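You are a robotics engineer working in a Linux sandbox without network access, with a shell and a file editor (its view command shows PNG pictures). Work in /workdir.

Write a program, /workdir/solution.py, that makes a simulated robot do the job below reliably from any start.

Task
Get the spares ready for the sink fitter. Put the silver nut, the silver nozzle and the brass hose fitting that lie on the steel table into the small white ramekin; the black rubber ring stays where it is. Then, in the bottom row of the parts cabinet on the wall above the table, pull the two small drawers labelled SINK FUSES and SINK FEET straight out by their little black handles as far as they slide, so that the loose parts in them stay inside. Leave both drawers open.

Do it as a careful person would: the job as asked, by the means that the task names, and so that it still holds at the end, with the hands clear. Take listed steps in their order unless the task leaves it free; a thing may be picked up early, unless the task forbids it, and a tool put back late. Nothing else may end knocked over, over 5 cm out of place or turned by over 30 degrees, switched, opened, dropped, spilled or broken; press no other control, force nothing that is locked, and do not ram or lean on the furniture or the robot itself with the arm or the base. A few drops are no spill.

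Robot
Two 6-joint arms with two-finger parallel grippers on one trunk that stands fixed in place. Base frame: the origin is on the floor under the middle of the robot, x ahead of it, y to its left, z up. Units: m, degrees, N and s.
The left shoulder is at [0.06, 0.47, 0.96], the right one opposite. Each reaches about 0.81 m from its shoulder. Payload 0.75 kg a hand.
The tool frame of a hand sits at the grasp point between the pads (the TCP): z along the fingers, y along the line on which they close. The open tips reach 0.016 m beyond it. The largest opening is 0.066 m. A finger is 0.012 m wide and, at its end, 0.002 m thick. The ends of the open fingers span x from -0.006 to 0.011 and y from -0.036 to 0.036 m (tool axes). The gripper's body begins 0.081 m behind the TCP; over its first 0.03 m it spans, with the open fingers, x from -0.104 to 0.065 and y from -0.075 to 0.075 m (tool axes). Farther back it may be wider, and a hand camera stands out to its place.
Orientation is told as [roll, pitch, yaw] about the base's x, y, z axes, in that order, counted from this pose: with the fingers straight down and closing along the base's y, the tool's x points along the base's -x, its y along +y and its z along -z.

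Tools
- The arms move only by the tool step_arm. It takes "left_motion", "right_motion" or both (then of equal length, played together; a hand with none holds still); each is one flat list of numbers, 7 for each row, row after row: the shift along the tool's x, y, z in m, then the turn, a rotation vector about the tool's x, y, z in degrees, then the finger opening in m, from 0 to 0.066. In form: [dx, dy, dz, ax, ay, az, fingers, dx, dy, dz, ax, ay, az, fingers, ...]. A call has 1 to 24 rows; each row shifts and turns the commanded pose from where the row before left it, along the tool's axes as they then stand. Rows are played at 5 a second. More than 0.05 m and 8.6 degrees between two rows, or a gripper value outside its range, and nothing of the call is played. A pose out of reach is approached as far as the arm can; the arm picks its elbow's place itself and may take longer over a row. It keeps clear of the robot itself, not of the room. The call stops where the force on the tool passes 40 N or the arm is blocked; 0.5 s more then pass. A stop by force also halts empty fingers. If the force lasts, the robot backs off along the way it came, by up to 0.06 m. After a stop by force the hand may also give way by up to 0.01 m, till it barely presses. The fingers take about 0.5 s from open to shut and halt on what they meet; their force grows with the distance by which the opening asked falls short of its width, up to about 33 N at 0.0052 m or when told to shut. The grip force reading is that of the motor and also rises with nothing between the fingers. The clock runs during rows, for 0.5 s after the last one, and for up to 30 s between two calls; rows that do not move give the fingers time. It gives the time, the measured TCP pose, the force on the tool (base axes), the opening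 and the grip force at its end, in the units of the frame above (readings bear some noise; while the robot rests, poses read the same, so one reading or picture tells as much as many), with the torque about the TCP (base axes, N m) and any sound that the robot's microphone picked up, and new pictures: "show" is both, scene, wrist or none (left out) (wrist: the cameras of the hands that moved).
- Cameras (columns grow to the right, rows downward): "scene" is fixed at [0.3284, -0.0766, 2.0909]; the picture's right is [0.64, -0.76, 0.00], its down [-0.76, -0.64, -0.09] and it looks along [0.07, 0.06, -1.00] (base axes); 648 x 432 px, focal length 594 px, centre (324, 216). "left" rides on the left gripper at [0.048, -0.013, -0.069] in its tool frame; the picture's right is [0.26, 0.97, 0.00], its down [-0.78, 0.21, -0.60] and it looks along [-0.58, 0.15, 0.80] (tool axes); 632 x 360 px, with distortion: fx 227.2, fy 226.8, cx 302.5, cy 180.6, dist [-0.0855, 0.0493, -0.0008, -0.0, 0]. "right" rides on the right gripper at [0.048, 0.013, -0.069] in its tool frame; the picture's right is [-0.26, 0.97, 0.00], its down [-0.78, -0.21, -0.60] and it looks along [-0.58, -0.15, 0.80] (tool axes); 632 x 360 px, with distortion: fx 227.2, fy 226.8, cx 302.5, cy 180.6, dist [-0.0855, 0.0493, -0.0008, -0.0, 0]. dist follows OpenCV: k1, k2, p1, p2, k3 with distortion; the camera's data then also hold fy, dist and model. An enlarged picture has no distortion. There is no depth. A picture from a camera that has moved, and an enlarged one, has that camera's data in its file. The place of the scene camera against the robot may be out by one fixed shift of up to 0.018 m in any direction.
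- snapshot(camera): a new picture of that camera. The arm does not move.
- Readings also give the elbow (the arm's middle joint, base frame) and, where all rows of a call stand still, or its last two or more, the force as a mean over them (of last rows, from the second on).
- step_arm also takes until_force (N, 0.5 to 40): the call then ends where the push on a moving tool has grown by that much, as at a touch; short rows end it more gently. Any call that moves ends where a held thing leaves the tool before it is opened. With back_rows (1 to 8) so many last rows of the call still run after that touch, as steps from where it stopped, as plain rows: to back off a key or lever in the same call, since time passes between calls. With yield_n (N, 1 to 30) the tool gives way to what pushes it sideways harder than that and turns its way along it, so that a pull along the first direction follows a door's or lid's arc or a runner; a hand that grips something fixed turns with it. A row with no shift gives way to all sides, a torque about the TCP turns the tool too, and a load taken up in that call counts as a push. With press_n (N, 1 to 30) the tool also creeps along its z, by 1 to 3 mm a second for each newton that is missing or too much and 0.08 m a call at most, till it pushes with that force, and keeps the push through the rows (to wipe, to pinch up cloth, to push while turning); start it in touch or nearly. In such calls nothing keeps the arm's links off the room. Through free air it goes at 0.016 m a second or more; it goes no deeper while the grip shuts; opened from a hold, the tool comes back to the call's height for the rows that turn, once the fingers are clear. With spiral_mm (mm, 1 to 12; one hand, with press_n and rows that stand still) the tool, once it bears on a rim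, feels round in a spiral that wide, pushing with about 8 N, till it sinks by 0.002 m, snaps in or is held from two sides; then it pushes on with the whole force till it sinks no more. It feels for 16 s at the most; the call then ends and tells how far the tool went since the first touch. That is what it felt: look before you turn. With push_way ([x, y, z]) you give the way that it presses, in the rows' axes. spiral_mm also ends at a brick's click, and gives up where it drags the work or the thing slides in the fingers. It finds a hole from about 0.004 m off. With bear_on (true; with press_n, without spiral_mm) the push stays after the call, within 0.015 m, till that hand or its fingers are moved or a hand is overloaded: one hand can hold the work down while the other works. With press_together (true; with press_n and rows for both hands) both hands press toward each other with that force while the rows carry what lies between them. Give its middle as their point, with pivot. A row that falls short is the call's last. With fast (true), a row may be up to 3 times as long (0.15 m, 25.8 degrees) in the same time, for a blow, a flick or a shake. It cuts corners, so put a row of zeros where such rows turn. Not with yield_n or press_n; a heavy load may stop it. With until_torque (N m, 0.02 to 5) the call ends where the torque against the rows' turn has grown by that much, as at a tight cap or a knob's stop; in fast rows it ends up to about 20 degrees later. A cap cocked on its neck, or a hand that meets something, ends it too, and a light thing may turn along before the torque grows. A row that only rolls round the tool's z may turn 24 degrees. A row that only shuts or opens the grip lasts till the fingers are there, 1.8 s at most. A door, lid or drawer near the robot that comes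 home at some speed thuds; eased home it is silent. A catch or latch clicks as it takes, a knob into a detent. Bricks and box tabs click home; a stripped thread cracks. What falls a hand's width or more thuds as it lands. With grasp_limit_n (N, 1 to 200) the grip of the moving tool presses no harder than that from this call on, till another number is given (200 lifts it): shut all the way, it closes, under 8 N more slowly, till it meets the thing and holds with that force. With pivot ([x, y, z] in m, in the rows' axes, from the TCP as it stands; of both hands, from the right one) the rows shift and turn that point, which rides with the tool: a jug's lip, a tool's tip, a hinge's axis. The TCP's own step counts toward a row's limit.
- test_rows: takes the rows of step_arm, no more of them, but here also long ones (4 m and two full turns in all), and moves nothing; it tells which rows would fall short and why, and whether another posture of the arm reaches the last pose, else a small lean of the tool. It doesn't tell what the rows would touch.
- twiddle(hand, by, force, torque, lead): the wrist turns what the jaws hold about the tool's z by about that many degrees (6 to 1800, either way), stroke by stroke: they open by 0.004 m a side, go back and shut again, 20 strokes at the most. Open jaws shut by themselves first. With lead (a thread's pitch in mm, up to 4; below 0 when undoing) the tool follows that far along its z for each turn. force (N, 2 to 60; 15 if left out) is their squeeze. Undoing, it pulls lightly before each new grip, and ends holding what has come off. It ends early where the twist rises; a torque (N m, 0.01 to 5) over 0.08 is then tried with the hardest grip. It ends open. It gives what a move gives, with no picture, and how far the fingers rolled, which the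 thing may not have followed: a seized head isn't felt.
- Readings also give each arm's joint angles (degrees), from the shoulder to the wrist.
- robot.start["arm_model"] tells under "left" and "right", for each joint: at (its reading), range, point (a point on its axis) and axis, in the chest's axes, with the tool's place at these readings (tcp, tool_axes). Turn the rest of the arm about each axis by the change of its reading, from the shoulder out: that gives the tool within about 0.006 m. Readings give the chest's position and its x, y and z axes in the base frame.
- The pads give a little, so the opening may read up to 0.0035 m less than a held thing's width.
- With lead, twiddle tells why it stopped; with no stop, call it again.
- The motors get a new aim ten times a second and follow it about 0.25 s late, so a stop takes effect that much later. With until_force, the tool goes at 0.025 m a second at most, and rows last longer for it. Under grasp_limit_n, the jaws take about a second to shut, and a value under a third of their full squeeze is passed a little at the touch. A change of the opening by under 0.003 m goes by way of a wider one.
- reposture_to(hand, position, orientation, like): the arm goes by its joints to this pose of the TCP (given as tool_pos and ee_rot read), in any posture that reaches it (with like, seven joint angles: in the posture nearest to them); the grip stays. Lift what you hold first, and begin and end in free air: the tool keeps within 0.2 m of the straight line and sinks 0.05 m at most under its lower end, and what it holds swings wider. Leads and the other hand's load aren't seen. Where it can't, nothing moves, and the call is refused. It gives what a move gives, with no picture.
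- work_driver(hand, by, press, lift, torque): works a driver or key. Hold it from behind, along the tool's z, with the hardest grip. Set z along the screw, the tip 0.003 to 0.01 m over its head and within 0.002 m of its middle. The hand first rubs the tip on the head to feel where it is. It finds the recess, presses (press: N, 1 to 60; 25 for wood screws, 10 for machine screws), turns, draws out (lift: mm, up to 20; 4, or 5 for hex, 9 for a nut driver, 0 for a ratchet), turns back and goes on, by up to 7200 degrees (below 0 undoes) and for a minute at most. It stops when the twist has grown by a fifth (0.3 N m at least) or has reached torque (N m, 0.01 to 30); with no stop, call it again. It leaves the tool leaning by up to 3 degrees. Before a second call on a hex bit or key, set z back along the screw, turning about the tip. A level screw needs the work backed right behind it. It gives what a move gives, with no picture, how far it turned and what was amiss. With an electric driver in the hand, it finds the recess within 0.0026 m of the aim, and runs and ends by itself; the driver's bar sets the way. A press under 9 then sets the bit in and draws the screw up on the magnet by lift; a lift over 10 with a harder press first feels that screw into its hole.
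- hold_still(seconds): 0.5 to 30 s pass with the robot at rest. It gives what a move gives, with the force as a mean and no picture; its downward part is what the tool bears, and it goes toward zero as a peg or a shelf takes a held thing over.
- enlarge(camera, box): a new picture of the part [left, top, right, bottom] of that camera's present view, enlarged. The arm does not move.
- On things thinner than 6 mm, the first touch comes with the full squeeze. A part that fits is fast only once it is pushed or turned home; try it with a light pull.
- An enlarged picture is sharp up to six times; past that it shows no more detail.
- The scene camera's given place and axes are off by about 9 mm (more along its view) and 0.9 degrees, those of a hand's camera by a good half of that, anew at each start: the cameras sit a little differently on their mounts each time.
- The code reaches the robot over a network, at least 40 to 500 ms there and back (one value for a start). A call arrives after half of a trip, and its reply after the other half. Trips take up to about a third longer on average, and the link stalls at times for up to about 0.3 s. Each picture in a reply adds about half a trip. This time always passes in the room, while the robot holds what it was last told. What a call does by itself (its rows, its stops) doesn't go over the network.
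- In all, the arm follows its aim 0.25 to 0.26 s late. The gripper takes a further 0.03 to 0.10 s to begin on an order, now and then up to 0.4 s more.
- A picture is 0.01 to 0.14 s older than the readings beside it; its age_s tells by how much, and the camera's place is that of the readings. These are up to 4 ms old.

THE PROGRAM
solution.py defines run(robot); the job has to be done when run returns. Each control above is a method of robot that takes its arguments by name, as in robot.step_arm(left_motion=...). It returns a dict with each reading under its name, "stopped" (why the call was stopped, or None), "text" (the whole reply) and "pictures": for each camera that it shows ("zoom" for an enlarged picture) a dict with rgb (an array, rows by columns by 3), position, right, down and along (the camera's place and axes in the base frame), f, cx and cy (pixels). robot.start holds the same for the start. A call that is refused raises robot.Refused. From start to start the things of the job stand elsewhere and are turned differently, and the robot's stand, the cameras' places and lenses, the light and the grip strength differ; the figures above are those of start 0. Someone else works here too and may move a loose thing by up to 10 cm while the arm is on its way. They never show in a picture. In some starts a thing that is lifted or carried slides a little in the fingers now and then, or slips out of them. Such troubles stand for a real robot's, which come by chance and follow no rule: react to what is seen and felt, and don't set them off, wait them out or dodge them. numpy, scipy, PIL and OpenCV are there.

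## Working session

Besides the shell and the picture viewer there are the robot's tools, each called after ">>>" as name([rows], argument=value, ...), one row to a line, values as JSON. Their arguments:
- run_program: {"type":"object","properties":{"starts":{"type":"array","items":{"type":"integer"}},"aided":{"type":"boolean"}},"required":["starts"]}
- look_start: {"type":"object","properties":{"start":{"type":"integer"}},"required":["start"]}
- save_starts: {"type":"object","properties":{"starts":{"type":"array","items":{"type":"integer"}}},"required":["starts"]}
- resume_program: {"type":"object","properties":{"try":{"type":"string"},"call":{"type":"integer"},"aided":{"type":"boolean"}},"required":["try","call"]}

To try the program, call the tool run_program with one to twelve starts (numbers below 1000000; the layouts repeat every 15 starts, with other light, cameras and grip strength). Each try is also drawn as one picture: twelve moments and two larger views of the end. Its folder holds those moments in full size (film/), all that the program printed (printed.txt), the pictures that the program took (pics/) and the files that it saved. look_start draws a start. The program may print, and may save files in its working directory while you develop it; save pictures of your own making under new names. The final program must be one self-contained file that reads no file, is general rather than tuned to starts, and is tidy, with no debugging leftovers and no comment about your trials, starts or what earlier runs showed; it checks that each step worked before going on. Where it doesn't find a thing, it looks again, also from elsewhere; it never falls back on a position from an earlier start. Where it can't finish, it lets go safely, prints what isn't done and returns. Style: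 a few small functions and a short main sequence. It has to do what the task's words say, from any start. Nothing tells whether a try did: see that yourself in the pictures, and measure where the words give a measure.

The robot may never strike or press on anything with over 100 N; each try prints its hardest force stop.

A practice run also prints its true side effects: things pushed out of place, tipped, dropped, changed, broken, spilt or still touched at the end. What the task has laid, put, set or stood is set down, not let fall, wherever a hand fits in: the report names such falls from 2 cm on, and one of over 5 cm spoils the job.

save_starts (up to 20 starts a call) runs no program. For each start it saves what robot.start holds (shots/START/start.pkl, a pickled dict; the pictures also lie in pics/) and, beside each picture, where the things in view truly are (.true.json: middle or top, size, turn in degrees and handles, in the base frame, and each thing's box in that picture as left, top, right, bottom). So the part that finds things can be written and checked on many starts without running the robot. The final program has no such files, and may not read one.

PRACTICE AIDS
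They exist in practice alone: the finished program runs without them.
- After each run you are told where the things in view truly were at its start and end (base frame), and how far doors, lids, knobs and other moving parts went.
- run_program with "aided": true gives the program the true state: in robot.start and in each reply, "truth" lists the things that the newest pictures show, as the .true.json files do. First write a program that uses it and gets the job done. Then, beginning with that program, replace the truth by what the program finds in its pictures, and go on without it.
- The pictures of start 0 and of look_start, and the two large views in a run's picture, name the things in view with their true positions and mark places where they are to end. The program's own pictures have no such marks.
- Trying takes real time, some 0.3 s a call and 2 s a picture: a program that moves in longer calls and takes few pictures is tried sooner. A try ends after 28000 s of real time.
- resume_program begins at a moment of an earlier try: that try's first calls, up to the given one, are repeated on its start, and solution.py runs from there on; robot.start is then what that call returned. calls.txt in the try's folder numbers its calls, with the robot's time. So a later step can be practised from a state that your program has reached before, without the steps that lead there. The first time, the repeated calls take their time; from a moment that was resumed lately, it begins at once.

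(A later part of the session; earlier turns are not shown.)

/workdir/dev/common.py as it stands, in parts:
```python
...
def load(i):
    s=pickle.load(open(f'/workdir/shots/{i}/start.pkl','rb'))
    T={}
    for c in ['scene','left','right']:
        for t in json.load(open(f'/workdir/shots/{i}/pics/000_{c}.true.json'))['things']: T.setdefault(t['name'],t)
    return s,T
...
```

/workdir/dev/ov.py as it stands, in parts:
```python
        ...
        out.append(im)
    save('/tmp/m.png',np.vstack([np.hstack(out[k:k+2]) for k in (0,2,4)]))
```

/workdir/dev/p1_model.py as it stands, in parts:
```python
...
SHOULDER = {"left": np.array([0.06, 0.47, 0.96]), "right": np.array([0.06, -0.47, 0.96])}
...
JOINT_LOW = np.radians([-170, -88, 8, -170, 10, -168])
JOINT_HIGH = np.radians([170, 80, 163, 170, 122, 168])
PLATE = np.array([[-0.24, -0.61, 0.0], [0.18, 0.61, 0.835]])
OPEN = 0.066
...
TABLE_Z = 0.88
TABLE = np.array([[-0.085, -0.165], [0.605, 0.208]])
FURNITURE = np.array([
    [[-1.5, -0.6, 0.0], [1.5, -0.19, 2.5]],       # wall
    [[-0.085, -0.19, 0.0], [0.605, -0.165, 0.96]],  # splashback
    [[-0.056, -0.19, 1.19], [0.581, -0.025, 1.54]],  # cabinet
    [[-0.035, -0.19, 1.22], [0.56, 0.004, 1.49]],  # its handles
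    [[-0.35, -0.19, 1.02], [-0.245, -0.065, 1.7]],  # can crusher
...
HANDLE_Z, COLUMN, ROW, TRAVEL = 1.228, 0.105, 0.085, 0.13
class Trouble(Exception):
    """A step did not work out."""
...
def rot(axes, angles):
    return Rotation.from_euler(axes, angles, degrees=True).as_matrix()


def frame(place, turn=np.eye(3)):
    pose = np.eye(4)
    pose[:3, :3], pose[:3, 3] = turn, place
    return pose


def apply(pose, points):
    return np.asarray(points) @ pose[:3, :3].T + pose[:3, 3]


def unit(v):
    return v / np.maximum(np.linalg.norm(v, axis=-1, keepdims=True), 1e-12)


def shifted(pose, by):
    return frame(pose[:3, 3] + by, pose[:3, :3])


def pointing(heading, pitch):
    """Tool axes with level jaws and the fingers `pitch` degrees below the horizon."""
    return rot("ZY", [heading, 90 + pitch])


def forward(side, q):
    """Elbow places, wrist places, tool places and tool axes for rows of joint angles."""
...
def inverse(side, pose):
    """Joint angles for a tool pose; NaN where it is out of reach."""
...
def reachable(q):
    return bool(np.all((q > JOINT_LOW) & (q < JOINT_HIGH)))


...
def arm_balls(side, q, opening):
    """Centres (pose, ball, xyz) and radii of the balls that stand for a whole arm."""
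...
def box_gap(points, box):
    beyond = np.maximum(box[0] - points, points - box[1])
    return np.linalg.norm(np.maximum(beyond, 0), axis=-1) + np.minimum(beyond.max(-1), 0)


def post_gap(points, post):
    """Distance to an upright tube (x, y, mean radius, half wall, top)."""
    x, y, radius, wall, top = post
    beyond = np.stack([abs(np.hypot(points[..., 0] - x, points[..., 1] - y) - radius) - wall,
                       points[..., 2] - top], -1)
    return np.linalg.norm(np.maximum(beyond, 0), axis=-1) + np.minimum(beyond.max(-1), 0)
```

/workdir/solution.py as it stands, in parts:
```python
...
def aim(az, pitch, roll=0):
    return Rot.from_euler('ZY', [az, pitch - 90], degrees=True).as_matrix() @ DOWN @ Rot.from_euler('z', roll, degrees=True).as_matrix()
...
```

```bash
cd /workdir/dev; df -h /workdir /tmp | tail -2; cat > p2_arm.py <<'EOF'


# ---------------------------------------------------------------- moving

@dataclass
class World:
    """What is known of the room so far."""
    room: np.ndarray = None
    things: dict = field(default_factory=dict)
    pulled: dict = field(default_factory=dict)
    arms: dict = field(default_factory=dict)

    def clearance(self, side, q, opening, skip=(), margin=0.015):
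        """Least gap, for each row of joint angles, between an arm and all else."""
        centres, radii = arm_balls(side, q, opening)
        local = apply(np.linalg.inv(self.room), centres)
        drawers = [np.array([[x - 0.05, -0.1, 1.19], [x + 0.05, out + 0.004, 1.28]])
                   for x, out in self.pulled.items() if x not in skip]
        gaps = [box_gap(local, box) - margin for box in [*FURNITURE, *drawers]]
        gaps.append(box_gap(local, np.c_[TABLE, [0, TABLE_Z]]) + np.where(radii, 0, 0.008))
        gaps.append(box_gap(centres, PLATE) - 0.01)
        gaps += [post_gap(centres, post) for name, thing in self.things.items()
                 if name not in skip for post in thing.posts()]
        return (np.min(gaps, 0) - radii).min(1)


class Arm:
    def __init__(self, robot, side, world):
        self.robot, self.side, self.world = robot, side, world
        self.read(robot.start)
        self.aim, self.grip = self.pose, OPEN

    def read(self, reply):
        turn = rot("xyz", reply[self.side + "_ee_rot"]) @ np.diag([-1.0, 1, -1])
        self.pose = frame(reply[self.side + "_tool_pos"], turn)
        self.width = reply[self.side + "_grip_width"]
        self.force = np.array(reply[self.side + "_force"])
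        self.reply = reply

    def play(self, poses, **options):
        """Send the commanded pose through `poses`, a row each. False if it was stopped."""
        for first in range(0, len(poses), 24):
            rows = []
            for pose in poses[first:first + 24]:
                step = np.linalg.inv(self.aim) @ pose
                rows += [*step[:3, 3], *Rotation.from_matrix(step[:3, :3]).as_rotvec(degrees=True), self.grip]
                self.aim = pose
            self.read(self.robot.step_arm(**{self.side + "_motion": [float(v) for v in rows]}, **options))
            if self.reply["stopped"]:
                self.aim = self.pose
                return False
        return True

    def line(self, goal, pace=0.015, **options):
        """Move in a straight line, starting and ending gently."""
        start = self.aim
        shift = goal[:3, 3] - start[:3, 3]
        turn = Rotation.from_matrix(start[:3, :3].T @ goal[:3, :3]).as_rotvec()
        rows = int(1.5 * max(np.linalg.norm(shift) / pace, np.linalg.norm(turn) / 0.1)) + 1
        t = np.linspace(0, 1, rows + 1)[1:]
        return self.play([frame(start[:3, 3] + s * shift,
                                start[:3, :3] @ Rotation.from_rotvec(s * turn).as_matrix())
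                          for s in t * t * (3 - 2 * t)], **options)

    def settle(self, goal, within=0.001, pace=0.015, tries=5):
        """Move to `goal` and work off what sag and friction leave of the way."""
        for _ in range(tries):
            miss = goal[:3, 3] - self.pose[:3, 3]
            if np.linalg.norm(miss) < within:
                break
            lead = self.aim[:3, 3] - self.pose[:3, 3]
            lead *= min(1, 0.014 / max(np.linalg.norm(lead), 1e-6))
            if not self.line(shifted(goal, lead), pace):
                raise Trouble(f"the {self.side} hand was stopped: {self.reply['stopped']}")

    def fingers(self, opening, **options):
        self.grip = float(np.clip(opening, 0, OPEN))
        self.play([self.aim] * 2, **options)

    def travel(self, goal, skip=()):
        """Go through free air to `goal`, by a detour where the direct way is not clear."""
        start, end = inverse(self.side, self.pose), inverse(self.side, goal)
        gaps = lambda q: self.world.clearance(self.side, q, self.grip, skip)
        first, last = gaps(np.array([start, end]))
        best, random = (-np.inf, None), np.random.default_rng(0)
        for spread in np.linspace(0, 0.6, 200):
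            via = np.clip((start + end) / 2 + spread * random.normal(size=6), JOINT_LOW, JOINT_HIGH)
            path = np.r_[np.linspace(start, via, 13), np.linspace(via, end, 13)[1:]]
            way = np.r_[0, np.cumsum(np.linalg.norm(np.diff(forward(self.side, path)[2], axis=0), axis=1))]
            wanted = np.minimum(0.025, np.minimum(first + 0.1 * way, last + 0.1 * (way[-1] - way)))
            best = max(best, ((gaps(path) - wanted).min(), path), key=lambda b: b[0])
            if best[0] > -0.002:
                break
        if best[0] < -0.02:
            raise Trouble(f"no clear way for the {self.side} arm")
        if not self.play(self.paced(best[1])):
            raise Trouble(f"the {self.side} arm was stopped: {self.reply['stopped']}")

    def paced(self, path):
        """Tool poses along a joint path, spaced for one row each."""
        tcp = forward(self.side, path)[2]
        cost = np.maximum(np.linalg.norm(np.diff(tcp, axis=0), axis=1) / 0.035,
                          abs(np.diff(path, axis=0)).sum(1) / 0.14)
        way = np.r_[0, np.cumsum(cost + 1e-6)]
        t = np.linspace(0, 1, int(way[-1]) + 2)[1:]
        q = np.stack([np.interp(t * way[-1], way, joint) for joint in path.T], 1)
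        poses = [frame(p, r) for p, r in zip(*forward(self.side, q)[2:])]
        lead = self.aim @ np.linalg.inv(self.pose)
        turn = Rotation.from_matrix(lead[:3, :3]).as_rotvec()
        shift = self.aim[:3, 3] - self.pose[:3, 3]
        return [frame(p[:3, 3] + (1 - s) * shift, Rotation.from_rotvec((1 - s) * turn).as_matrix() @ p[:3, :3])
                for p, s in zip(poses, t)]

    def rest(self):
        """Fold the arm over the robot's own plate, clear of the table and the camera's view."""
        heading = -70 if self.side == "left" else 70
        goal = frame(SHOULDER[self.side] + rot("z", heading) @ [0.28, 0, 0.1], pointing(heading, 75))
        if np.linalg.norm(goal[:3, 3] - self.pose[:3, 3]) > 0.03:
            self.travel(goal)
EOF
cat > x_truth.py <<'EOF'

import pickle
NAMES={'nut':'wash arm nut','nozzle':'rinse nozzle','hose':'hose tail','bowl':'ramekin'}
SIZE={'nut':(0.015,0.017,0.0135),'nozzle':(0.011,0.024,0.016),'hose':(0.013,0.038,0.028)}
class Thing:
    def __init__(s,name,p): s.name,s.p=name,np.array([p[0],p[1],TABLE_Z])
    def posts(s):
        if s.name=='bowl': return [(*s.p[:2],0.0405,0.003,TABLE_Z+0.042)]
        return [(*s.p[:2],0,SIZE[s.name][0],s.p[2]+SIZE[s.name][1])]
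LOG=[]; TRUTH={}
def note(r):
    for t in r.get('truth',[]): TRUTH[t['name']]=t
def shot(robot,tag,cam,box=None,arm=None):
    r=robot.enlarge(camera=cam,box=[int(b) for b in box]) if box is not None else robot.snapshot(camera=cam)
    note(r); p=list(r['pictures'].values())[0]
    LOG.append(dict(tag=tag,cam=cam,pic=p,truth=dict(TRUTH),pose=None if arm is None else arm.pose,width=None if arm is None else arm.width))
    return p
def proj(p,P):
    d=np.array(P)-p['position']; z=d@p['along']
    return np.array([p['cx']+p['f']*(d@p['right'])/z,p['cy']+p['f']*(d@p['down'])/z])
def handshot(robot,tag,arm,P,k):
    p=dict(robot.start['pictures'][arm.side]); 
    T0=frame(robot.start[arm.side+'_tool_pos'],rot('xyz',robot.start[arm.side+'_ee_rot'])@np.diag([-1.,1,-1]))
    c=proj(p,apply(T0@np.linalg.inv(arm.pose),P)); w,h=316/k,180/k
    c=np.clip(c,[w,h],[632-w,360-h])
    return shot(robot,tag,arm.side,[c[0]-w,c[1]-h,c[0]+w,c[1]+h],arm)
def say(tag,arm,goal=None):
    print(tag,arm.side,'t',arm.reply['time'],'miss',None if goal is None else np.round((arm.pose-goal)[:3,3]*1000,1),'lead',np.round((arm.aim-arm.pose)[:3,3]*1000,1),'F',arm.force,'w',arm.width,arm.reply[arm.side+'_finger_force'],arm.reply['stopped'])
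def best_pose(world,side,g,pitches,opening,skip):
    d=g-SHOULDER[side]; az=np.degrees(np.arctan2(d[1],d[0])); best=(-1,None,None)
    for pitch in pitches:
        for dy in (0,-15,15,-30,30):
            R=pointing(az+dy,pitch); P=frame(g-R@[0.002,0,0.011],R); H=shifted(P,-0.04*R[:,2]+[0,0,0.03])
            q=np.array([inverse(side,P),inverse(side,H)])
            if reachable(q) and q[:,2].min()>0.25:
                c=world.clearance(side,q,opening,skip).min()
                s=min(c,0.008)+min(pitch,70)*1e-4-abs(dy)*2e-5-pitch*1e-6
                if s>best[0]: best=(s,P,pitch)
    return best
def run(robot):
    try: job(robot)
    finally: pickle.dump(LOG,open('log.pkl','wb'))
def job(robot):
    note(robot.start)
    h=TRUTH['sink feet drawer']['handles'][0]
    world=World(room=frame([h[0],h[1],0],rot('z',45)))
    arms={s:Arm(robot,s,world) for s in SHOULDER}
    for k,n in NAMES.items(): world.things[k]=Thing(k,TRUTH[n]['centre'])
    for a in arms.values():
        shot(robot,'fingers0',a.side,[158,50,474,230],a)
    for a in arms.values(): a.rest(); say('rest',a)
    sc=shot(robot,'scene','scene')
    for x in (0.04,0.27):
        for y in (-0.06,0.12):
            c=proj(sc,apply(world.room,[x,y,TABLE_Z])); c=np.clip(c,[81,54],[648-81,432-54])
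            shot(robot,'tile','scene',[c[0]-81,c[1]-54,c[0]+81,c[1]+54])
    bowl=world.things['bowl']
    side=min(SHOULDER,key=lambda s:np.linalg.norm(bowl.p-SHOULDER[s])); arm=arms[side]
    out=unit((bowl.p-SHOULDER[side])*[1,1,0])
    for name,ang in (('nut',50),('nozzle',-70),('hose',180)):
        th=world.things[name]; hg=SIZE[name][2]
        slot=bowl.p+0.018*(rot('z',ang)@out)+[0,0,0.005]
        for lift in np.arange(0.002,0.03,0.002):
            s,P,pp=best_pose(world,side,slot+[0,0,hg+lift],range(35,81,5),0.02,[name])
            if s>min(pp or 0,70)*1e-4+0.001: break
        print(name,'place pitch',pp,'lift',lift,s)
        s,G,pk=best_pose(world,side,th.p+[0,0,hg],range(max(35,pp-15),pp+16,5),0.04,[name])
        print('pick',pk,s)
        if G is None: continue
        z=G[:3,2]; H=shifted(G,-0.04*z+[0,0,0.03])
        arm.grip=0.045; arm.travel(H); arm.settle(H,0.003); say('hover',arm,H)
        handshot(robot,'hover_'+name,arm,th.p,2); handshot(robot,'hoverz_'+name,arm,th.p+[0,0,0.01],4)
        N=shifted(G,-0.02*z+[0,0,0.005]); arm.settle(N); say('near',arm,N)
        handshot(robot,'near_'+name,arm,th.p+[0,0,0.01],3)
        arm.settle(G); say('at',arm,G)
        handshot(robot,'at_'+name,arm,th.p+[0,0,0.01],3)
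        arm.fingers(0); say('shut',arm,G)
        handshot(robot,'shut_'+name,arm,th.p+[0,0,0.01],3)
        del world.things[name]
        up=shifted(G,[0,0,0.055]-0.02*unit(z*[1,1,0])); arm.line(up); say('up',arm,up)
        over=shifted(P,[0,0,0.05-lift]-0.015*out); arm.line(over,0.025); arm.settle(over,0.002); say('over',arm,over)
        handshot(robot,'over_'+name,arm,bowl.p+[0,0,0.04],1.5)
        arm.settle(shifted(P,[0,0,0.02]),0.002); arm.settle(P); say('put',arm,P)
        handshot(robot,'put_'+name,arm,bowl.p+[0,0,0.04],1.5)
        print('   ',TRUTH[NAMES[name]],'slot',slot)
        arm.fingers(arm.width+0.008); say('open',arm,P)
        arm.line(shifted(P,-0.03*P[:3,2]+[0,0,0.05]))
        handshot(robot,'left_'+name,arm,bowl.p+[0,0,0.04],2)
        print('   ',TRUTH[NAMES[name]],TRUTH['ramekin'])
    arm.rest()
    c=proj(sc,bowl.p); shot(robot,'bowl','scene',[c[0]-54,c[1]-36,c[0]+54,c[1]+36])
    arm=arms['right']
    for x,phi,al in ((COLUMN,33,33),(0,45,25)):
        R=world.room[:3,:3]@rot('x',-al)@rot('z',phi)@np.array([[1,0,0],[0,0,-1],[0,1,0]])
        bar=apply(world.room,[x,0,HANDLE_Z]); n=world.room[:3,1]
        G=frame(bar-R@[0.002,0,0.007],R); H=shifted(G,0.07*n)
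        print('drawer q',[np.round(np.degrees(inverse('right',shifted(G,k*n)))) for k in (0,0.145)],world.clearance('right',np.array([inverse('right',shifted(G,k*n)) for k in (0,0.07,0.13)]),0.03))
        arm.grip=0.05; arm.travel(H); arm.settle(H,0.003); say('front',arm,H)
        shot(robot,f'front_{x}','right',[0,0,632,360],arm); handshot(robot,f'frontz_{x}',arm,bar,2)
        arm.grip=0.03; N=shifted(G,0.025*n); arm.settle(N); say('near',arm,N)
        shot(robot,f'dnear_{x}','right',[0,0,632,360],arm); handshot(robot,f'dnearz_{x}',arm,bar,2)
        arm.settle(G); say('at',arm,G)
        handshot(robot,f'dat_{x}',arm,bar,2)
        arm.fingers(0); say('shut',arm,G)
        handshot(robot,f'dshut_{x}',arm,bar,2)
        A=arm.aim
        for k in (0.04,0.08,0.12,0.13,0.135,0.14,0.145,0.15):
            arm.line(shifted(A,k*n),0.01); say(f'pull {k} {(arm.pose-G)[:3,3]@n:.4f} Fn {arm.force@n:.1f}',arm)
        handshot(robot,f'pulled_{x}',arm,bar+0.13*n,1.5)
        arm.fingers(0.03); say('open',arm)
        arm.line(shifted(arm.aim,-0.04*R[:,2])); world.pulled[x]=0.13
        shot(robot,f'after_{x}','right',[0,0,632,360],arm)
    arm.rest(); shot(robot,'end','scene')
EOF
cat p1_model.py p2_arm.py x_truth.py > ../solution.py
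```

```text
/dev/vda        252G  1.5G   80G   2% /
/dev/vda        252G  1.5G   80G   2% /
```

>>> run_program(starts=[8], aided=true)

```text
start 8: the program ran to its end; ended at 221 s after 189 calls; force stops 0; side effects: none; picture: runs/004_start8/film.png
truly, at the start (base frame, m): wash arm nut middle [0.545, -0.151, 0.888], turned 67.0 degrees; ramekin middle [0.578, -0.052, 0.901], turned 175.0 degrees; rinse nozzle middle [0.49, 0.049, 0.892], turned 18.0 degrees; hose tail middle [0.444, -0.061, 0.899], turned -34.0 degrees; sink fuses drawer middle [0.618, -0.148, 1.223], slid to -0.0 (shut 0.0, open 0.13); sink feet drawer middle [0.544, -0.222, 1.223], slid to -0.0 (shut 0.0, open 0.13); measuring jug middle [0.408, 0.691, 0.945], turned 45.0 degrees; sponge middle [0.53, 0.629, 0.896]
truly, at the end (base frame, m): wash arm nut middle [0.579, -0.045, 0.894], turned 102.0 degrees; ramekin middle [0.576, -0.058, 0.901], turned -168.0 degrees; rinse nozzle middle [0.576, -0.077, 0.895], turned -28.0 degrees; hose tail middle [0.551, -0.064, 0.908], turned -52.0 degrees; sink fuses drawer middle [0.618, -0.148, 1.223], slid to -0.0 (shut 0.0, open 0.13); sink feet drawer middle [0.544, -0.222, 1.223], slid to -0.0 (shut 0.0, open 0.13); can crusher ram middle [0.349, -0.448, 1.201], slid to 0.0 (shut 0.0, open 0.112)
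truly, parts that move: sink fuses drawer slides from 0 (shut) to 130 (open) mm: -0 at the start, -0 to -0 on the way, -0 at the end; sink feet drawer slides from 0 (shut) to 130 (open) mm: -0 at the start, -0 to -0 on the way, -0 at the end; sink tails drawer slides from 0 (shut) to 130 (open) mm: 0 at the start, 0 to 0 on the way, 0 at the end; glass feet drawer slides from 0 (shut) to 130 (open) mm: 0 at the start, 0 to 0 on the way, 0 at the end; glass fuses drawer slides from 0 (shut) to 130 (open) mm: -0 at the start, -0 to -0 on the way, -0 at the end; sink seals drawer slides from 0 (shut) to 130 (open) mm: 0 at the start, 0 to 0 on the way, 0 at the end; glass tails drawer slides from 0 (shut) to 130 (open) mm: 0 at the start, 0 to 0 on the way, 0 at the end; pot feet drawer slides from 0 (shut) to 130 (open) mm: -0 at the start, -0 to -0 on the way, -0 at the end
4.1 -40.4  -2.5] F [-10.3 -22.2  -3.6] w 0.0 23.6 None
pull 0.08 0.1200 Fn -10.3 right t 150.1 miss None lead [ 33.9 -41.9  -2.3] F [-10.2 -24.8  -4.2] w 0.0 22.8 None
pull 0.12 0.1605 Fn -13.6 right t 152.1 miss None lead [ 34.1 -42.4  -2.9] F [ -9.5 -28.8  -5.1] w 0.0 23.1 None
pull 0.13 0.1702 Fn -14.0 right t 153.1 miss None lead [ 33.9 -42.1  -3.3] F [ -9.6 -29.4  -5.9] w 0.0 23.3 None
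pull 0.135 0.1755 Fn -13.6 right t 154.0 miss None lead [ 34.3 -42.1  -3.2] F [-10.4 -29.7  -6.5] w 0.0 23.6 None
pull 0.14 0.1801 Fn -12.7 right t 154.8 miss None lead [ 33.6 -42.4  -2.7] F [-10.3 -28.2  -5.2] w 0.0 23.0 None
pull 0.145 0.1848 Fn -12.9 right t 155.7 miss None lead [ 33.6 -41.9  -2.8] F [ -8.2 -26.5  -5.8] w 0.0 23.1 None
pull 0.15 0.1893 Fn -10.3 right t 156.6 miss None lead [ 33.4 -41.4  -2.4] F [ -7.1 -21.7  -3.8] w 0.0 23.3 None
open right t 158.1 miss None lead [ 32.  -47.5   8.1] F [ 4.3 10.1  0.5] w 0.0302 0.0 None
drawer q [array([  54.,   17.,   90., -122.,   61., -167.]), array([  74.,   25.,   78., -112.,   77., -179.])] [-0.02291443  0.02868629  0.02868629]
front right t 183.0 miss [-30.8  37.3   7.4] lead [ 39.7 -48.   -9.5] F [-0.9  4.   0.5] w 0.0499 0.0 None
near right t 188.5 miss [-27.9  40.8  -1.2] lead [ 35.7 -52.3   1.6] F [ 5.2 13.6 -1.2] w 0.0299 0.2 None
at right t 193.6 miss [-27.3  40.9  -1.7] lead [ 35.1 -52.6   2.2] F [ 5.1 14.  -0.3] w 0.0299 0.1 None
shut right t 195.2 miss [-27.7  40.7  -1.5] lead [ 35.5 -52.4   2. ] F [ 3.8  6.4 -0.5] w 0.0 25.9 None
pull 0.04 0.0846 Fn -7.3 right t 197.5 miss None lead [ 38.6 -43.9 -12.2] F [ -3.8 -14.1  -3.7] w 0.0 25.8 None
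pull 0.08 0.1242 Fn -8.6 right t 199.4 miss None lead [ 39.2 -42.7 -15. ] F [ -3.5 -15.6  -4. ] w 0.0 25.4 None
pull 0.12 0.1335 Fn -8.7 right t 200.7 miss None lead [ 17.7 -20.7 -15.2] F [ -2.7 -15.   -3.9] w 0.0 25.9 None
pull 0.13 0.1425 Fn -9.0 right t 201.7 miss None lead [ 17.9 -19.2 -13.6] F [ -2.4 -15.1  -3.1] w 0.0 25.6 None
pull 0.135 0.1473 Fn -9.1 right t 202.6 miss None lead [ 18.3 -18.4 -13.3] F [ -2.3 -15.2  -3.6] w 0.0 26.2 None
pull 0.14 0.1478 Fn -8.0 right t 203.4 miss None lead [ 14.6 -15.9 -12.8] F [ -3.3 -14.6  -3.3] w 0.0 26.0 None
pull 0.145 0.1520 Fn -9.1 right t 204.3 miss None lead [ 14.1 -15.3 -11.7] F [ -2.5 -15.3  -2.4] w 0.0 25.9 None
pull 0.15 0.1562 Fn -9.1 right t 205.1 miss None lead [ 14.9 -13.3 -12.4] F [ -2.1 -15.   -3.2] w 0.0 26.1 None
open right t 206.6 miss None lead [ 14.9 -14.3 -11.1] F [ -2.3 -14.9  -3. ] w 0.03 0.0 None
```

```bash
cd /workdir/runs/004_start8; cut -c1-250 printed.txt | head -48; cat > /workdir/dev/showlog.py <<'EOF'
import sys,pickle,cv2,numpy as np,re
L=pickle.load(open(sys.argv[1],'rb')); pat=sys.argv[2]; cols=int(sys.argv[3]); sc=float(sys.argv[4])
ims=[]
for k,e in enumerate(L):
    if re.search(pat,f"{k}:{e['tag']}"):
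        im=cv2.resize(e.get('over',e['pic']['rgb'])[...,::-1],None,fx=sc,fy=sc,interpolation=cv2.INTER_AREA); cv2.putText(im,f"{k}:{e['tag']}",(3,12),0,0.45,(0,255,255),1); ims.append(im)
H=max(i.shape[0] for i in ims);W=max(i.shape[1] for i in ims)
o=np.zeros(((len(ims)+cols-1)//cols*H,cols*W,3),np.uint8)
for k,im in enumerate(ims): o[k//cols*H:k//cols*H+im.shape[0],k%cols*W:k%cols*W+im.shape[1]]=im
cv2.imwrite('/tmp/m.png',o)
EOF
python3 /workdir/dev/showlog.py log.pkl '_(nut|nozzle|hose)' 4 0.6
```

```text
rest left t 4.5 miss None lead [-2.   2.5  4.8] F [  4.3 -11.1   5.7] w 0.066 0.1 None
rest right t 10.0 miss None lead [-0.8  0.9 11.3] F [ 1.8  0.7 -8.9] w 0.066 0.0 None
nut place pitch 55 lift 0.018000000000000002 0.007002346770714316
pick 55 0.013445000000000002
hover right t 16.7 miss [0.7 1.  0.9] lead [2.8 0.5 2.1] F [-15.   -8.4  -3.5] w 0.0449 0.0 None
near right t 22.2 miss [-1.  -1.1 -2.9] lead [ 2.9 -0.2  6. ] F [-8.5 -5.4 -1.8] w 0.0449 0.1 None
at right t 24.5 miss [ 0.6 -0.1 -0.6] lead [4.6 1.6 3.3] F [-13.2  -8.5   1.5] w 0.0449 0.1 None
shut right t 26.0 miss [ 2.3 -1.2 -0.1] lead [2.9 2.7 2.8] F [-12.7  -9.7   0.8] w 0.0278 33.0 None
up right t 28.1 miss [  1.2  -1.1 -18.9] lead [-1.2  1.1 18.9] F [14.3  9.4 -4.5] w 0.0278 33.1 None
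over right t 31.3 miss [-0.1  1.5  0.7] lead [0.1 2.5 3.8] F [-20.8 -17.   -4.9] w 0.0278 33.2 None
put right t 37.4 miss [ 0.1  0.2 -0.3] lead [-1.   4.   4.8] F [-22.4 -19.1  -3.8] w 0.0277 33.0 None
    {'name': 'wash arm nut', 'centre': [0.579, -0.029, 0.914], 'size': [0.03, 0.03, 0.017], 'yaw': 87.0, 'tilt': 6, 'foot_top_z': [0.903, 0.924]} slot [ 0.57834499 -0.03400331  0.885     ]
open right t 39.7 miss [0.4 0.2 0. ] lead [-1.3  4.   4.5] F [4.4 2.8 0.6] w 0.0358 0.1 None
    {'name': 'wash arm nut', 'centre': [0.576, -0.033, 0.894], 'size': [0.03, 0.03, 0.017], 'yaw': 86.0, 'tilt': 0, 'foot_top_z': [0.886, 0.903]} {'name': 'ramekin', 'centre': [0.57, -0.042, 0.901], 'size': [0.087, 0.087, 0.042], 'yaw': 178.0, 'tilt'
nozzle place pitch 55 lift 0.016 0.007261788628138717
pick 60 0.013940000000000001
hover right t 44.8 miss [ 0.1 -0.7 -1.8] lead [-2.6  2.7  5.9] F [-15.5 -20.8  -4.9] w 0.0449 0.0 None
near right t 47.7 miss [-0.5  0.5 -0. ] lead [-1.2  2.4 -0.9] F [3.3 4.4 6.7] w 0.0449 0.0 None
at right t 52.7 miss [-0.7 -1.2 -5.6] lead [ 2.4  1.  16.1] F [-13.3 -15.3  -4.7] w 0.0449 0.1 None
shut right t 54.1 miss [-0.3 -1.6 -5.4] lead [ 2.   1.4 15.9] F [3.6 4.4 0.4] w 0.0204 33.2 None
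up right t 56.0 miss [  0.8  -1.1 -28.5] lead [-0.8  1.1 28.5] F [18.1 20.7 -1.9] w 0.0204 33.4 None
over right t 59.9 miss [ 1.3  0.  -1.4] lead [ 1.9 -0.6  3.8] F [-22.  -20.6  -6.1] w 0.0204 32.7 None
put right t 65.6 miss [ 0.2 -0.5  4.1] lead [-0.2  3.7  5.8] F [-6.5 -6.4  0.2] w 0.0204 34.0 None
    {'name': 'rinse nozzle', 'centre': [0.592, -0.057, 0.926], 'size': [0.022, 0.022, 0.024], 'yaw': -28.0, 'tilt': 7, 'foot_top_z': [0.912, 0.94]} slot [ 0.5934131  -0.06129712  0.885     ]
open right t 67.7 miss [ 0.3 -0.4  4.1] lead [-0.3  3.6  5.8] F [-2.5 -3.5 -1.9] w 0.0281 0.0 None
    {'name': 'rinse nozzle', 'centre': [0.59, -0.077, 0.895], 'size': [0.022, 0.022, 0.024], 'yaw': -33.0, 'tilt': 104, 'foot_top_z': [0.877, 0.913]} {'name': 'ramekin', 'centre': [0.593, -0.058, 0.901], 'size': [0.087, 0.087, 0.042], 'yaw': -176.0, 
hose place pitch 60 lift 0.008 0.007069800358348737
pick 70 0.014929999999999999
hover right t 78.6 miss [ 0.2 -0.6 -5.1] lead [-0.5  2.4 19. ] F [-0.8 -1.5 -7.2] w 0.0453 0.0 None
near right t 84.3 miss [-0.8 -0.7 -3.4] lead [1.1 1.  6.4] F [-5.9 -5.9 -1. ] w 0.0453 0.1 None
at right t 89.2 miss [ 1.   1.2 -0.5] lead [0.5 0.1 4.4] F [5.4 7.4 4.8] w 0.0453 0.2 None
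shut right t 90.7 miss [ 1.   0.9 -2. ] lead [0.5 0.4 5.9] F [ 8.7 10.2  6. ] w 0.0113 33.0 None
up right t 92.8 miss [  1.1  -0.  -19.6] lead [-1.1  0.  19.6] F [13.2 15.4 -0.9] w 0.0114 32.8 None
over right t 95.9 miss [ 0.5 -0.2  0.1] lead [3.3 1.  4.7] F [-19.8 -17.3  -7.2] w 0.0114 32.5 None
put right t 105.5 miss [-0.1  0.8 -0.4] lead [0.4 3.6 6. ] F [-19.3 -19.5  -4.4] w 0.0114 32.7 None
    {'name': 'hose tail', 'centre': [0.561, -0.06, 0.917], 'size': [0.026, 0.026, 0.038], 'yaw': -53.0, 'tilt': 11, 'foot_top_z': [0.896, 0.939]} slot [ 0.56399198 -0.06330377  0.885     ]
open right t 107.8 miss [-0.1  0.8 -0.5] lead [0.4 3.6 6.1] F [3.4 1.6 1.2] w 0.0195 0.0 None
    {'name': 'hose tail', 'centre': [0.551, -0.064, 0.908], 'size': [0.026, 0.026, 0.038], 'yaw': -52.0, 'tilt': 22, 'foot_top_z': [0.885, 0.932]} {'name': 'ramekin', 'centre': [0.576, -0.058, 0.901], 'size': [0.087, 0.087, 0.042], 'yaw': -168.0, 'ti
drawer q [array([  53.,   45.,   53., -124.,   68., -177.]), array([  68.,   56.,   34., -118.,   77.,  167.])] [-0.02035814  0.03221346  0.09221344]
front right t 134.1 miss [ 2.1  2.  -7.1] lead [-4.3 -6.5 20.1] F [ 5.3  8.  -3.1] w 0.0506 0.0 None
near right t 139.4 miss [-15.   24.2 -10.3] lead [ 21.8 -35.4  15.3] F [-1.8 -2.4 -5.1] w 0.0305 0.0 None
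at right t 144.2 miss [-25.6  35.7  -8. ] lead [ 33.6 -46.9  10.5] F [ 6.2 12.9  0.1] w 0.0305 0.0 None
shut right t 145.7 miss [-25.5  35.6  -7.8] lead [ 33.5 -46.8  10.3] F [ 1.3  4.5 -1.9] w 0.0 23.0 None
pull 0.04 0.0791 Fn -8.4 right t 148.0 miss None lead [ 34.1 -40.4  -2.5] F [-10.3 -22.2  -3.6] w 0.0 23.6 None
pull 0.08 0.1200 Fn -10.3 right t 150.1 miss None lead [ 33.9 -41.9  -2.3] F [-10.2 -24.8  -4.2] w 0.0 22.8 None
pull 0.12 0.1605 Fn -13.6 right t 152.1 miss None lead [ 34.1 -42.4  -2.9] F [ -9.5 -28.8  -5.1] w 0.0 23.1 None
pull 0.13 0.1702 Fn -14.0 right t 153.1 miss None lead [ 33.9 -42.1  -3.3] F [ -9.6 -29.4  -5.9] w 0.0 23.3 None
pull 0.135 0.1755 Fn -13.6 right t 154.0 miss None lead [ 34.3 -42.1  -3.2] F [-10.4 -29.7  -6.5] w 0.0 23.6 None
```

View /tmp/m.png

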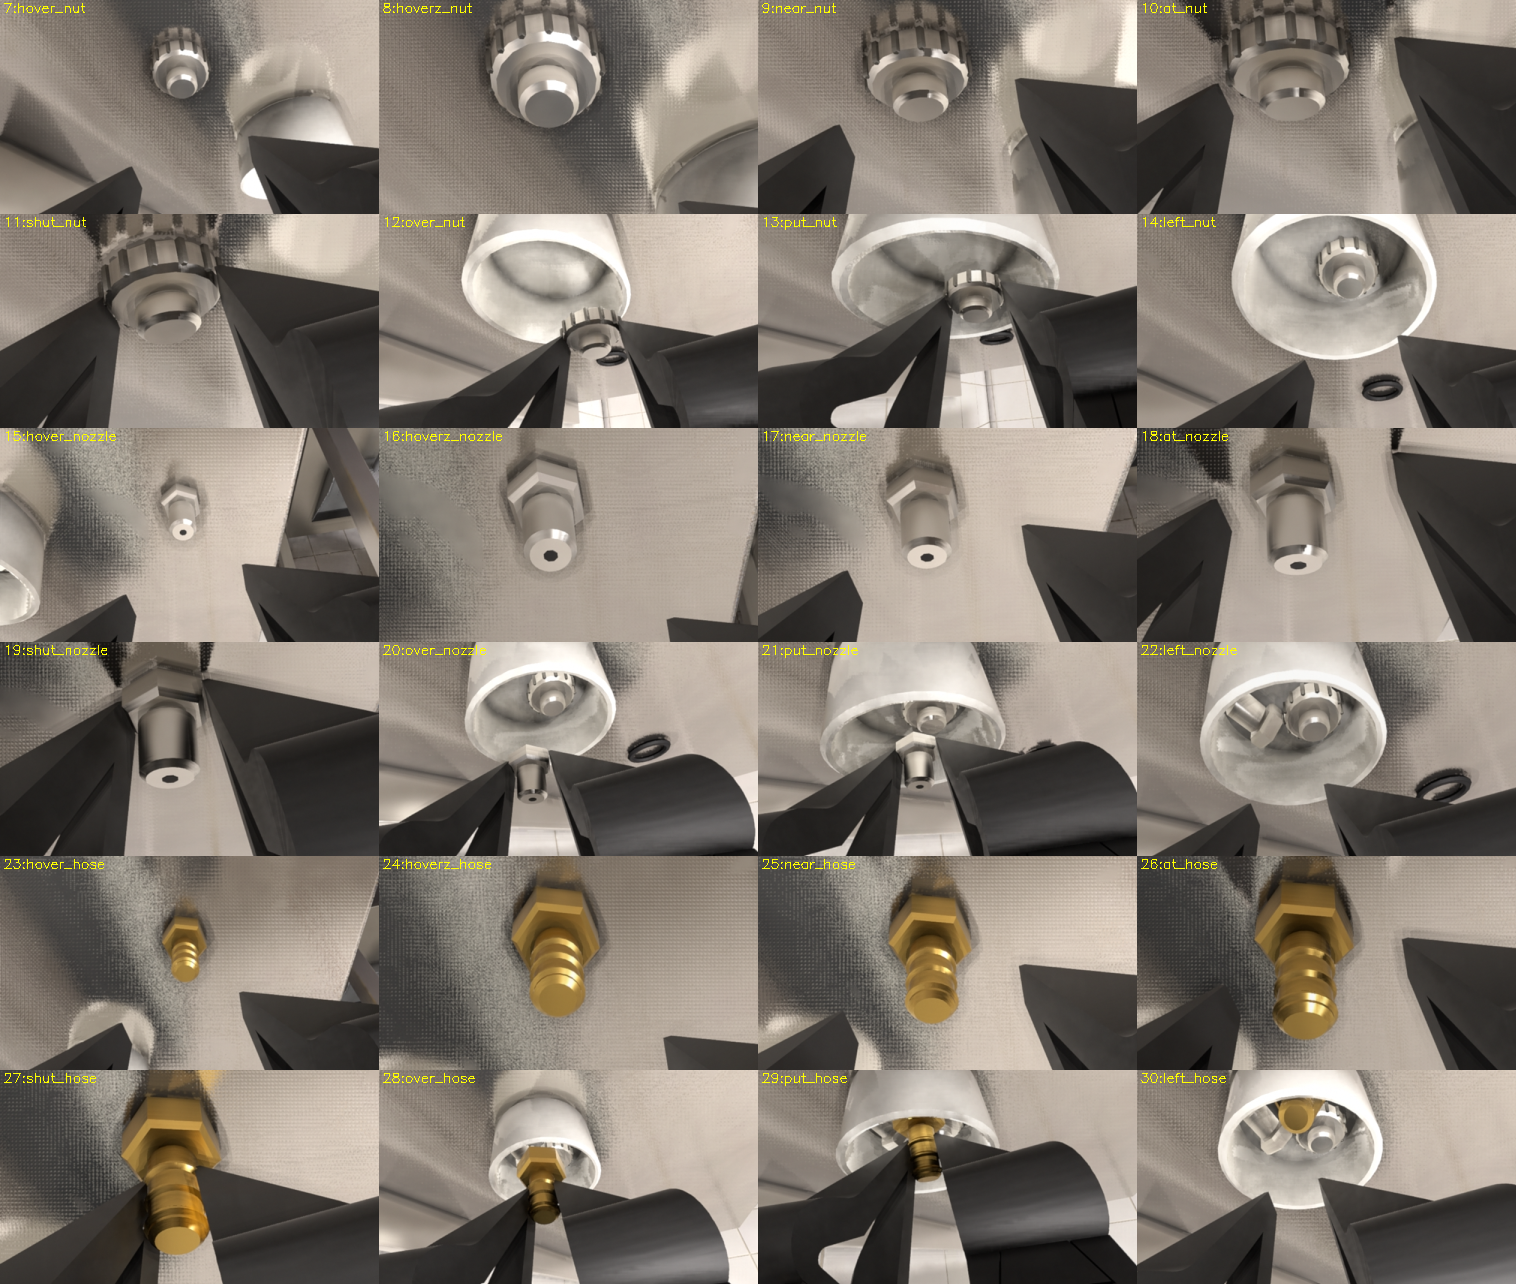

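```bash
cd /workdir/dev; cat > x_fric.py <<'EOF'

import pickle
def run(robot):
    h=[t for t in robot.start['truth'] if t['name']=='sink feet drawer'][0]['handles'][0]
    world=World(room=frame([h[0],h[1],0],rot('z',45)))
    arms={s:Arm(robot,s,world) for s in SHOULDER}
    log=[]
    for a in arms.values(): a.rest()
    rng=np.random.default_rng(1)
    for side,hd in (('left',-48),('right',52)):
        a=arms[side]
        for r,pitch in ((0.52,70),(0.7,48)):
            G=frame(SHOULDER[side]+rot('z',hd)@[r,0,0.04],pointing(hd,pitch))
            a.travel(G); q0=inverse(side,G)
            def go(q,tag):
                P=frame(*[x[0] for x in forward(side,q)[2:]]); a.line(P)
                log.append((side,r,tag,q.copy(),inverse(side,a.pose),a.reply['time'],a.force))
            def wait(t):
                a.read(robot.hold_still(seconds=t)); log.append((side,r,'wait',inverse(side,a.aim),inverse(side,a.pose),a.reply['time'],a.force))
            d=np.radians([1,0.7,1,2,2,2])
            for k in (-3,-1,1,2,3): go(q0+d*k,k)
            wait(1);wait(2);wait(4)
            for k in (2.5,2,1.5,1,0,-1,-2,-3): go(q0+d*k,k)
            wait(1);wait(2);wait(4)
            for k in (-2.5,-2,-1.5,-1,0,1): go(q0+d*k,k)
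        a.rest()
    np.set_printoptions(suppress=True,precision=2,linewidth=200)
    pickle.dump(log,open('log.pkl','wb'))
    a=arms['right']
    for x,phi,al in ((COLUMN,33,33),):
        R=world.room[:3,:3]@rot('x',-al)@rot('z',phi)@np.array([[1,0,0],[0,0,-1],[0,1,0]])
        bar=apply(world.room,[x,0,HANDLE_Z]); n=world.room[:3,1]
        H=frame(bar+0.14*n+apply(world.room,[-0.1,0,0])-world.room[:3,3],R); q=np.degrees(inverse('right',H)); print(q)
        like=[q[0],q[1]-11.22,0,q[2]+11.22,q[3]+180,-q[4],q[5]-np.sign(q[5])*180]
        r=robot.reposture_to(hand='right',position=list(H[:3,3]),orientation=list(Rotation.from_matrix(R@np.diag([-1.,1,-1])).as_euler('xyz',degrees=True)),like=like)
        print(like,r['text'][:900]); a.read(r); a.aim=H
        a.line(H); print(a.pose-H)
        robot.snapshot(camera='right'); robot.snapshot(camera='scene')
EOF
cat p1_model.py p2_arm.py x_fric.py > ../solution.py; python3 showlog.py ../runs/004_start8/log.pkl '(hoverz|at)_(nut|nozzle|hose)' 2 1
```

```text
(no output)
```

>>> run_program(starts=[4,9], aided=true)

```text
start 4: the program crashed; ended at 222 s after 111 calls; force stops 3, the hardest at 40 N; side effects: none; picture: runs/005_start4/film.png
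truly, at the start (base frame, m): wash arm nut middle [0.433, -0.065, 0.888], turned -118.0 degrees; ramekin middle [0.562, 0.056, 0.901], turned 39.0 degrees; rinse nozzle middle [0.527, -0.047, 0.892], turned -101.0 degrees; hose tail middle [0.658, -0.051, 0.899], turned -172.0 degrees; sink fuses drawer middle [0.653, -0.183, 1.223], slid to -0.0 (shut 0.0, open 0.13); sink feet drawer middle [0.579, -0.257, 1.223], slid to -0.0 (shut 0.0, open 0.13); can crusher ram middle [0.384, -0.483, 1.201], slid to 0.0 (shut 0.0, open 0.112); glass feet drawer middle [0.579, -0.257, 1.308], slid to 0.0 (shut 0.0, open 0.13); measuring jug middle [0.443, 0.655, 0.945], turned 45.0 degrees; glass fuses drawer middle [0.653, -0.183, 1.308], slid to -0.0 (shut 0.0, open 0.13); pot feet drawer middle [0.579, -0.257, 1.393], slid to -0.0 (shut 0.0, open 0.13); sponge middle [0.566, 0.594, 0.896]; sink tails drawer middle [0.728, -0.109, 1.223], slid to 0.0 (shut 0.0, open 0.13); pot fuses drawer middle [0.653, -0.183, 1.393], slid to -0.0 (shut 0.0, open 0.13); glass tails drawer middle [0.728, -0.109, 1.308], slid to 0.0 (shut 0.0, open 0.13)
truly, at the end (base frame, m): wash arm nut middle [0.433, -0.065, 0.888], turned -118.0 degrees; ramekin middle [0.562, 0.056, 0.901], turned 39.0 degrees; rinse nozzle middle [0.527, -0.047, 0.892], turned -101.0 degrees; hose tail middle [0.658, -0.051, 0.899], turned -172.0 degrees; sink fuses drawer middle [0.653, -0.183, 1.223], slid to -0.0 (shut 0.0, open 0.13); sink feet drawer middle [0.579, -0.257, 1.223], slid to -0.0 (shut 0.0, open 0.13); can crusher ram middle [0.384, -0.483, 1.201], slid to 0.0 (shut 0.0, open 0.112)
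truly, parts that move: sink fuses drawer slides from 0 (shut) to 130 (open) mm: -0 at the start, -0 to -0 on the way, -0 at the end; sink feet drawer slides from 0 (shut) to 130 (open) mm: -0 at the start, -0 to -0 on the way, -0 at the end; can crusher ram slides from 0 (shut) to 112 (open) mm: 0 at the start, 0 to 0 on the way, 0 at the end; glass feet drawer slides from 0 (shut) to 130 (open) mm: 0 at the start, 0 to 0 on the way, 0 at the end; glass fuses drawer slides from 0 (shut) to 130 (open) mm: -0 at the start, -0 to -0 on the way, -0 at the end; pot feet drawer slides from 0 (shut) to 130 (open) mm: -0 at the start, -0 to -0 on the way, -0 at the end; sink tails drawer slides from 0 (shut) to 130 (open) mm: 0 at the start, 0 to 0 on the way, 0 at the end; pot fuses drawer slides from 0 (shut) to 130 (open) mm: -0 at the start, -0 to -0 on the way, -0 at the end
[  65.95   30.49   76.34 -121.     83.45 -176.75]
Traceback (most recent call last):
  File "solution.py", line 289, in run
    r=robot.reposture_to(hand='right',position=list(H[:3,3]),orientation=list(Rotation.from_matrix(R@np.diag([-1.,1,-1])).as_euler('xyz',degrees=True)),like=like)
Refused: it found no way there; nothing moved

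start 9: the program crashed; ended at 215 s after 111 calls; force stops 0; side effects: none; picture: runs/005_start9/film.png
truly, at the start (base frame, m): wash arm nut middle [0.508, -0.057, 0.888], turned 20.0 degrees; ramekin middle [0.643, 0.072, 0.901], turned -101.0 degrees; rinse nozzle middle [0.579, -0.039, 0.892], turned -123.0 degrees; hose tail middle [0.615, -0.088, 0.899], turned 115.0 degrees; sink fuses drawer middle [0.689, -0.219, 1.223], slid to -0.0 (shut 0.0, open 0.13); sink feet drawer middle [0.615, -0.293, 1.223], slid to -0.0 (shut 0.0, open 0.13); can crusher ram middle [0.419, -0.518, 1.201], slid to 0.0 (shut 0.0, open 0.112); measuring jug middle [0.479, 0.62, 0.945], turned 45.0 degrees; glass feet drawer middle [0.615, -0.293, 1.308], slid to 0.0 (shut 0.0, open 0.13); sponge middle [0.601, 0.559, 0.896]; pot feet drawer middle [0.615, -0.293, 1.393], slid to -0.0 (shut 0.0, open 0.13)
truly, at the end (base frame, m): wash arm nut middle [0.508, -0.057, 0.888], turned 20.0 degrees; ramekin middle [0.643, 0.072, 0.901], turned -101.0 degrees; rinse nozzle middle [0.579, -0.039, 0.892], turned -123.0 degrees; hose tail middle [0.615, -0.088, 0.899], turned 115.0 degrees; sink fuses drawer middle [0.689, -0.219, 1.223], slid to -0.0 (shut 0.0, open 0.13); sink feet drawer middle [0.615, -0.293, 1.223], slid to -0.0 (shut 0.0, open 0.13); can crusher ram middle [0.419, -0.518, 1.201], slid to 0.0 (shut 0.0, open 0.112)
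truly, parts that move: sink fuses drawer slides from 0 (shut) to 130 (open) mm: -0 at the start, -0 to -0 on the way, -0 at the end; sink feet drawer slides from 0 (shut) to 130 (open) mm: -0 at the start, -0 to -0 on the way, -0 at the end; can crusher ram slides from 0 (shut) to 112 (open) mm: 0 at the start, 0 to 0 on the way, 0 at the end; glass feet drawer slides from 0 (shut) to 130 (open) mm: 0 at the start, 0 to 0 on the way, 0 at the end; pot feet drawer slides from 0 (shut) to 130 (open) mm: -0 at the start, -0 to -0 on the way, -0 at the end; sink tails drawer slides from 0 (shut) to 130 (open) mm: 0 at the start, 0 to 0 on the way, 0 at the end; sink seals drawer slides from 0 (shut) to 130 (open) mm: 0 at the start, 0 to 0 on the way, 0 at the end; glass fuses drawer slides from 0 (shut) to 130 (open) mm: -0 at the start, -0 to -0 on the way, -0 at the end
[  59.62   27.81   80.41 -123.58   79.09 -172.3 ]
Traceback (most recent call last):
  File "solution.py", line 289, in run
    r=robot.reposture_to(hand='right',position=list(H[:3,3]),orientation=list(Rotation.from_matrix(R@np.diag([-1.,1,-1])).as_euler('xyz',degrees=True)),like=like)
Refused: it found no way there; nothing moved
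```

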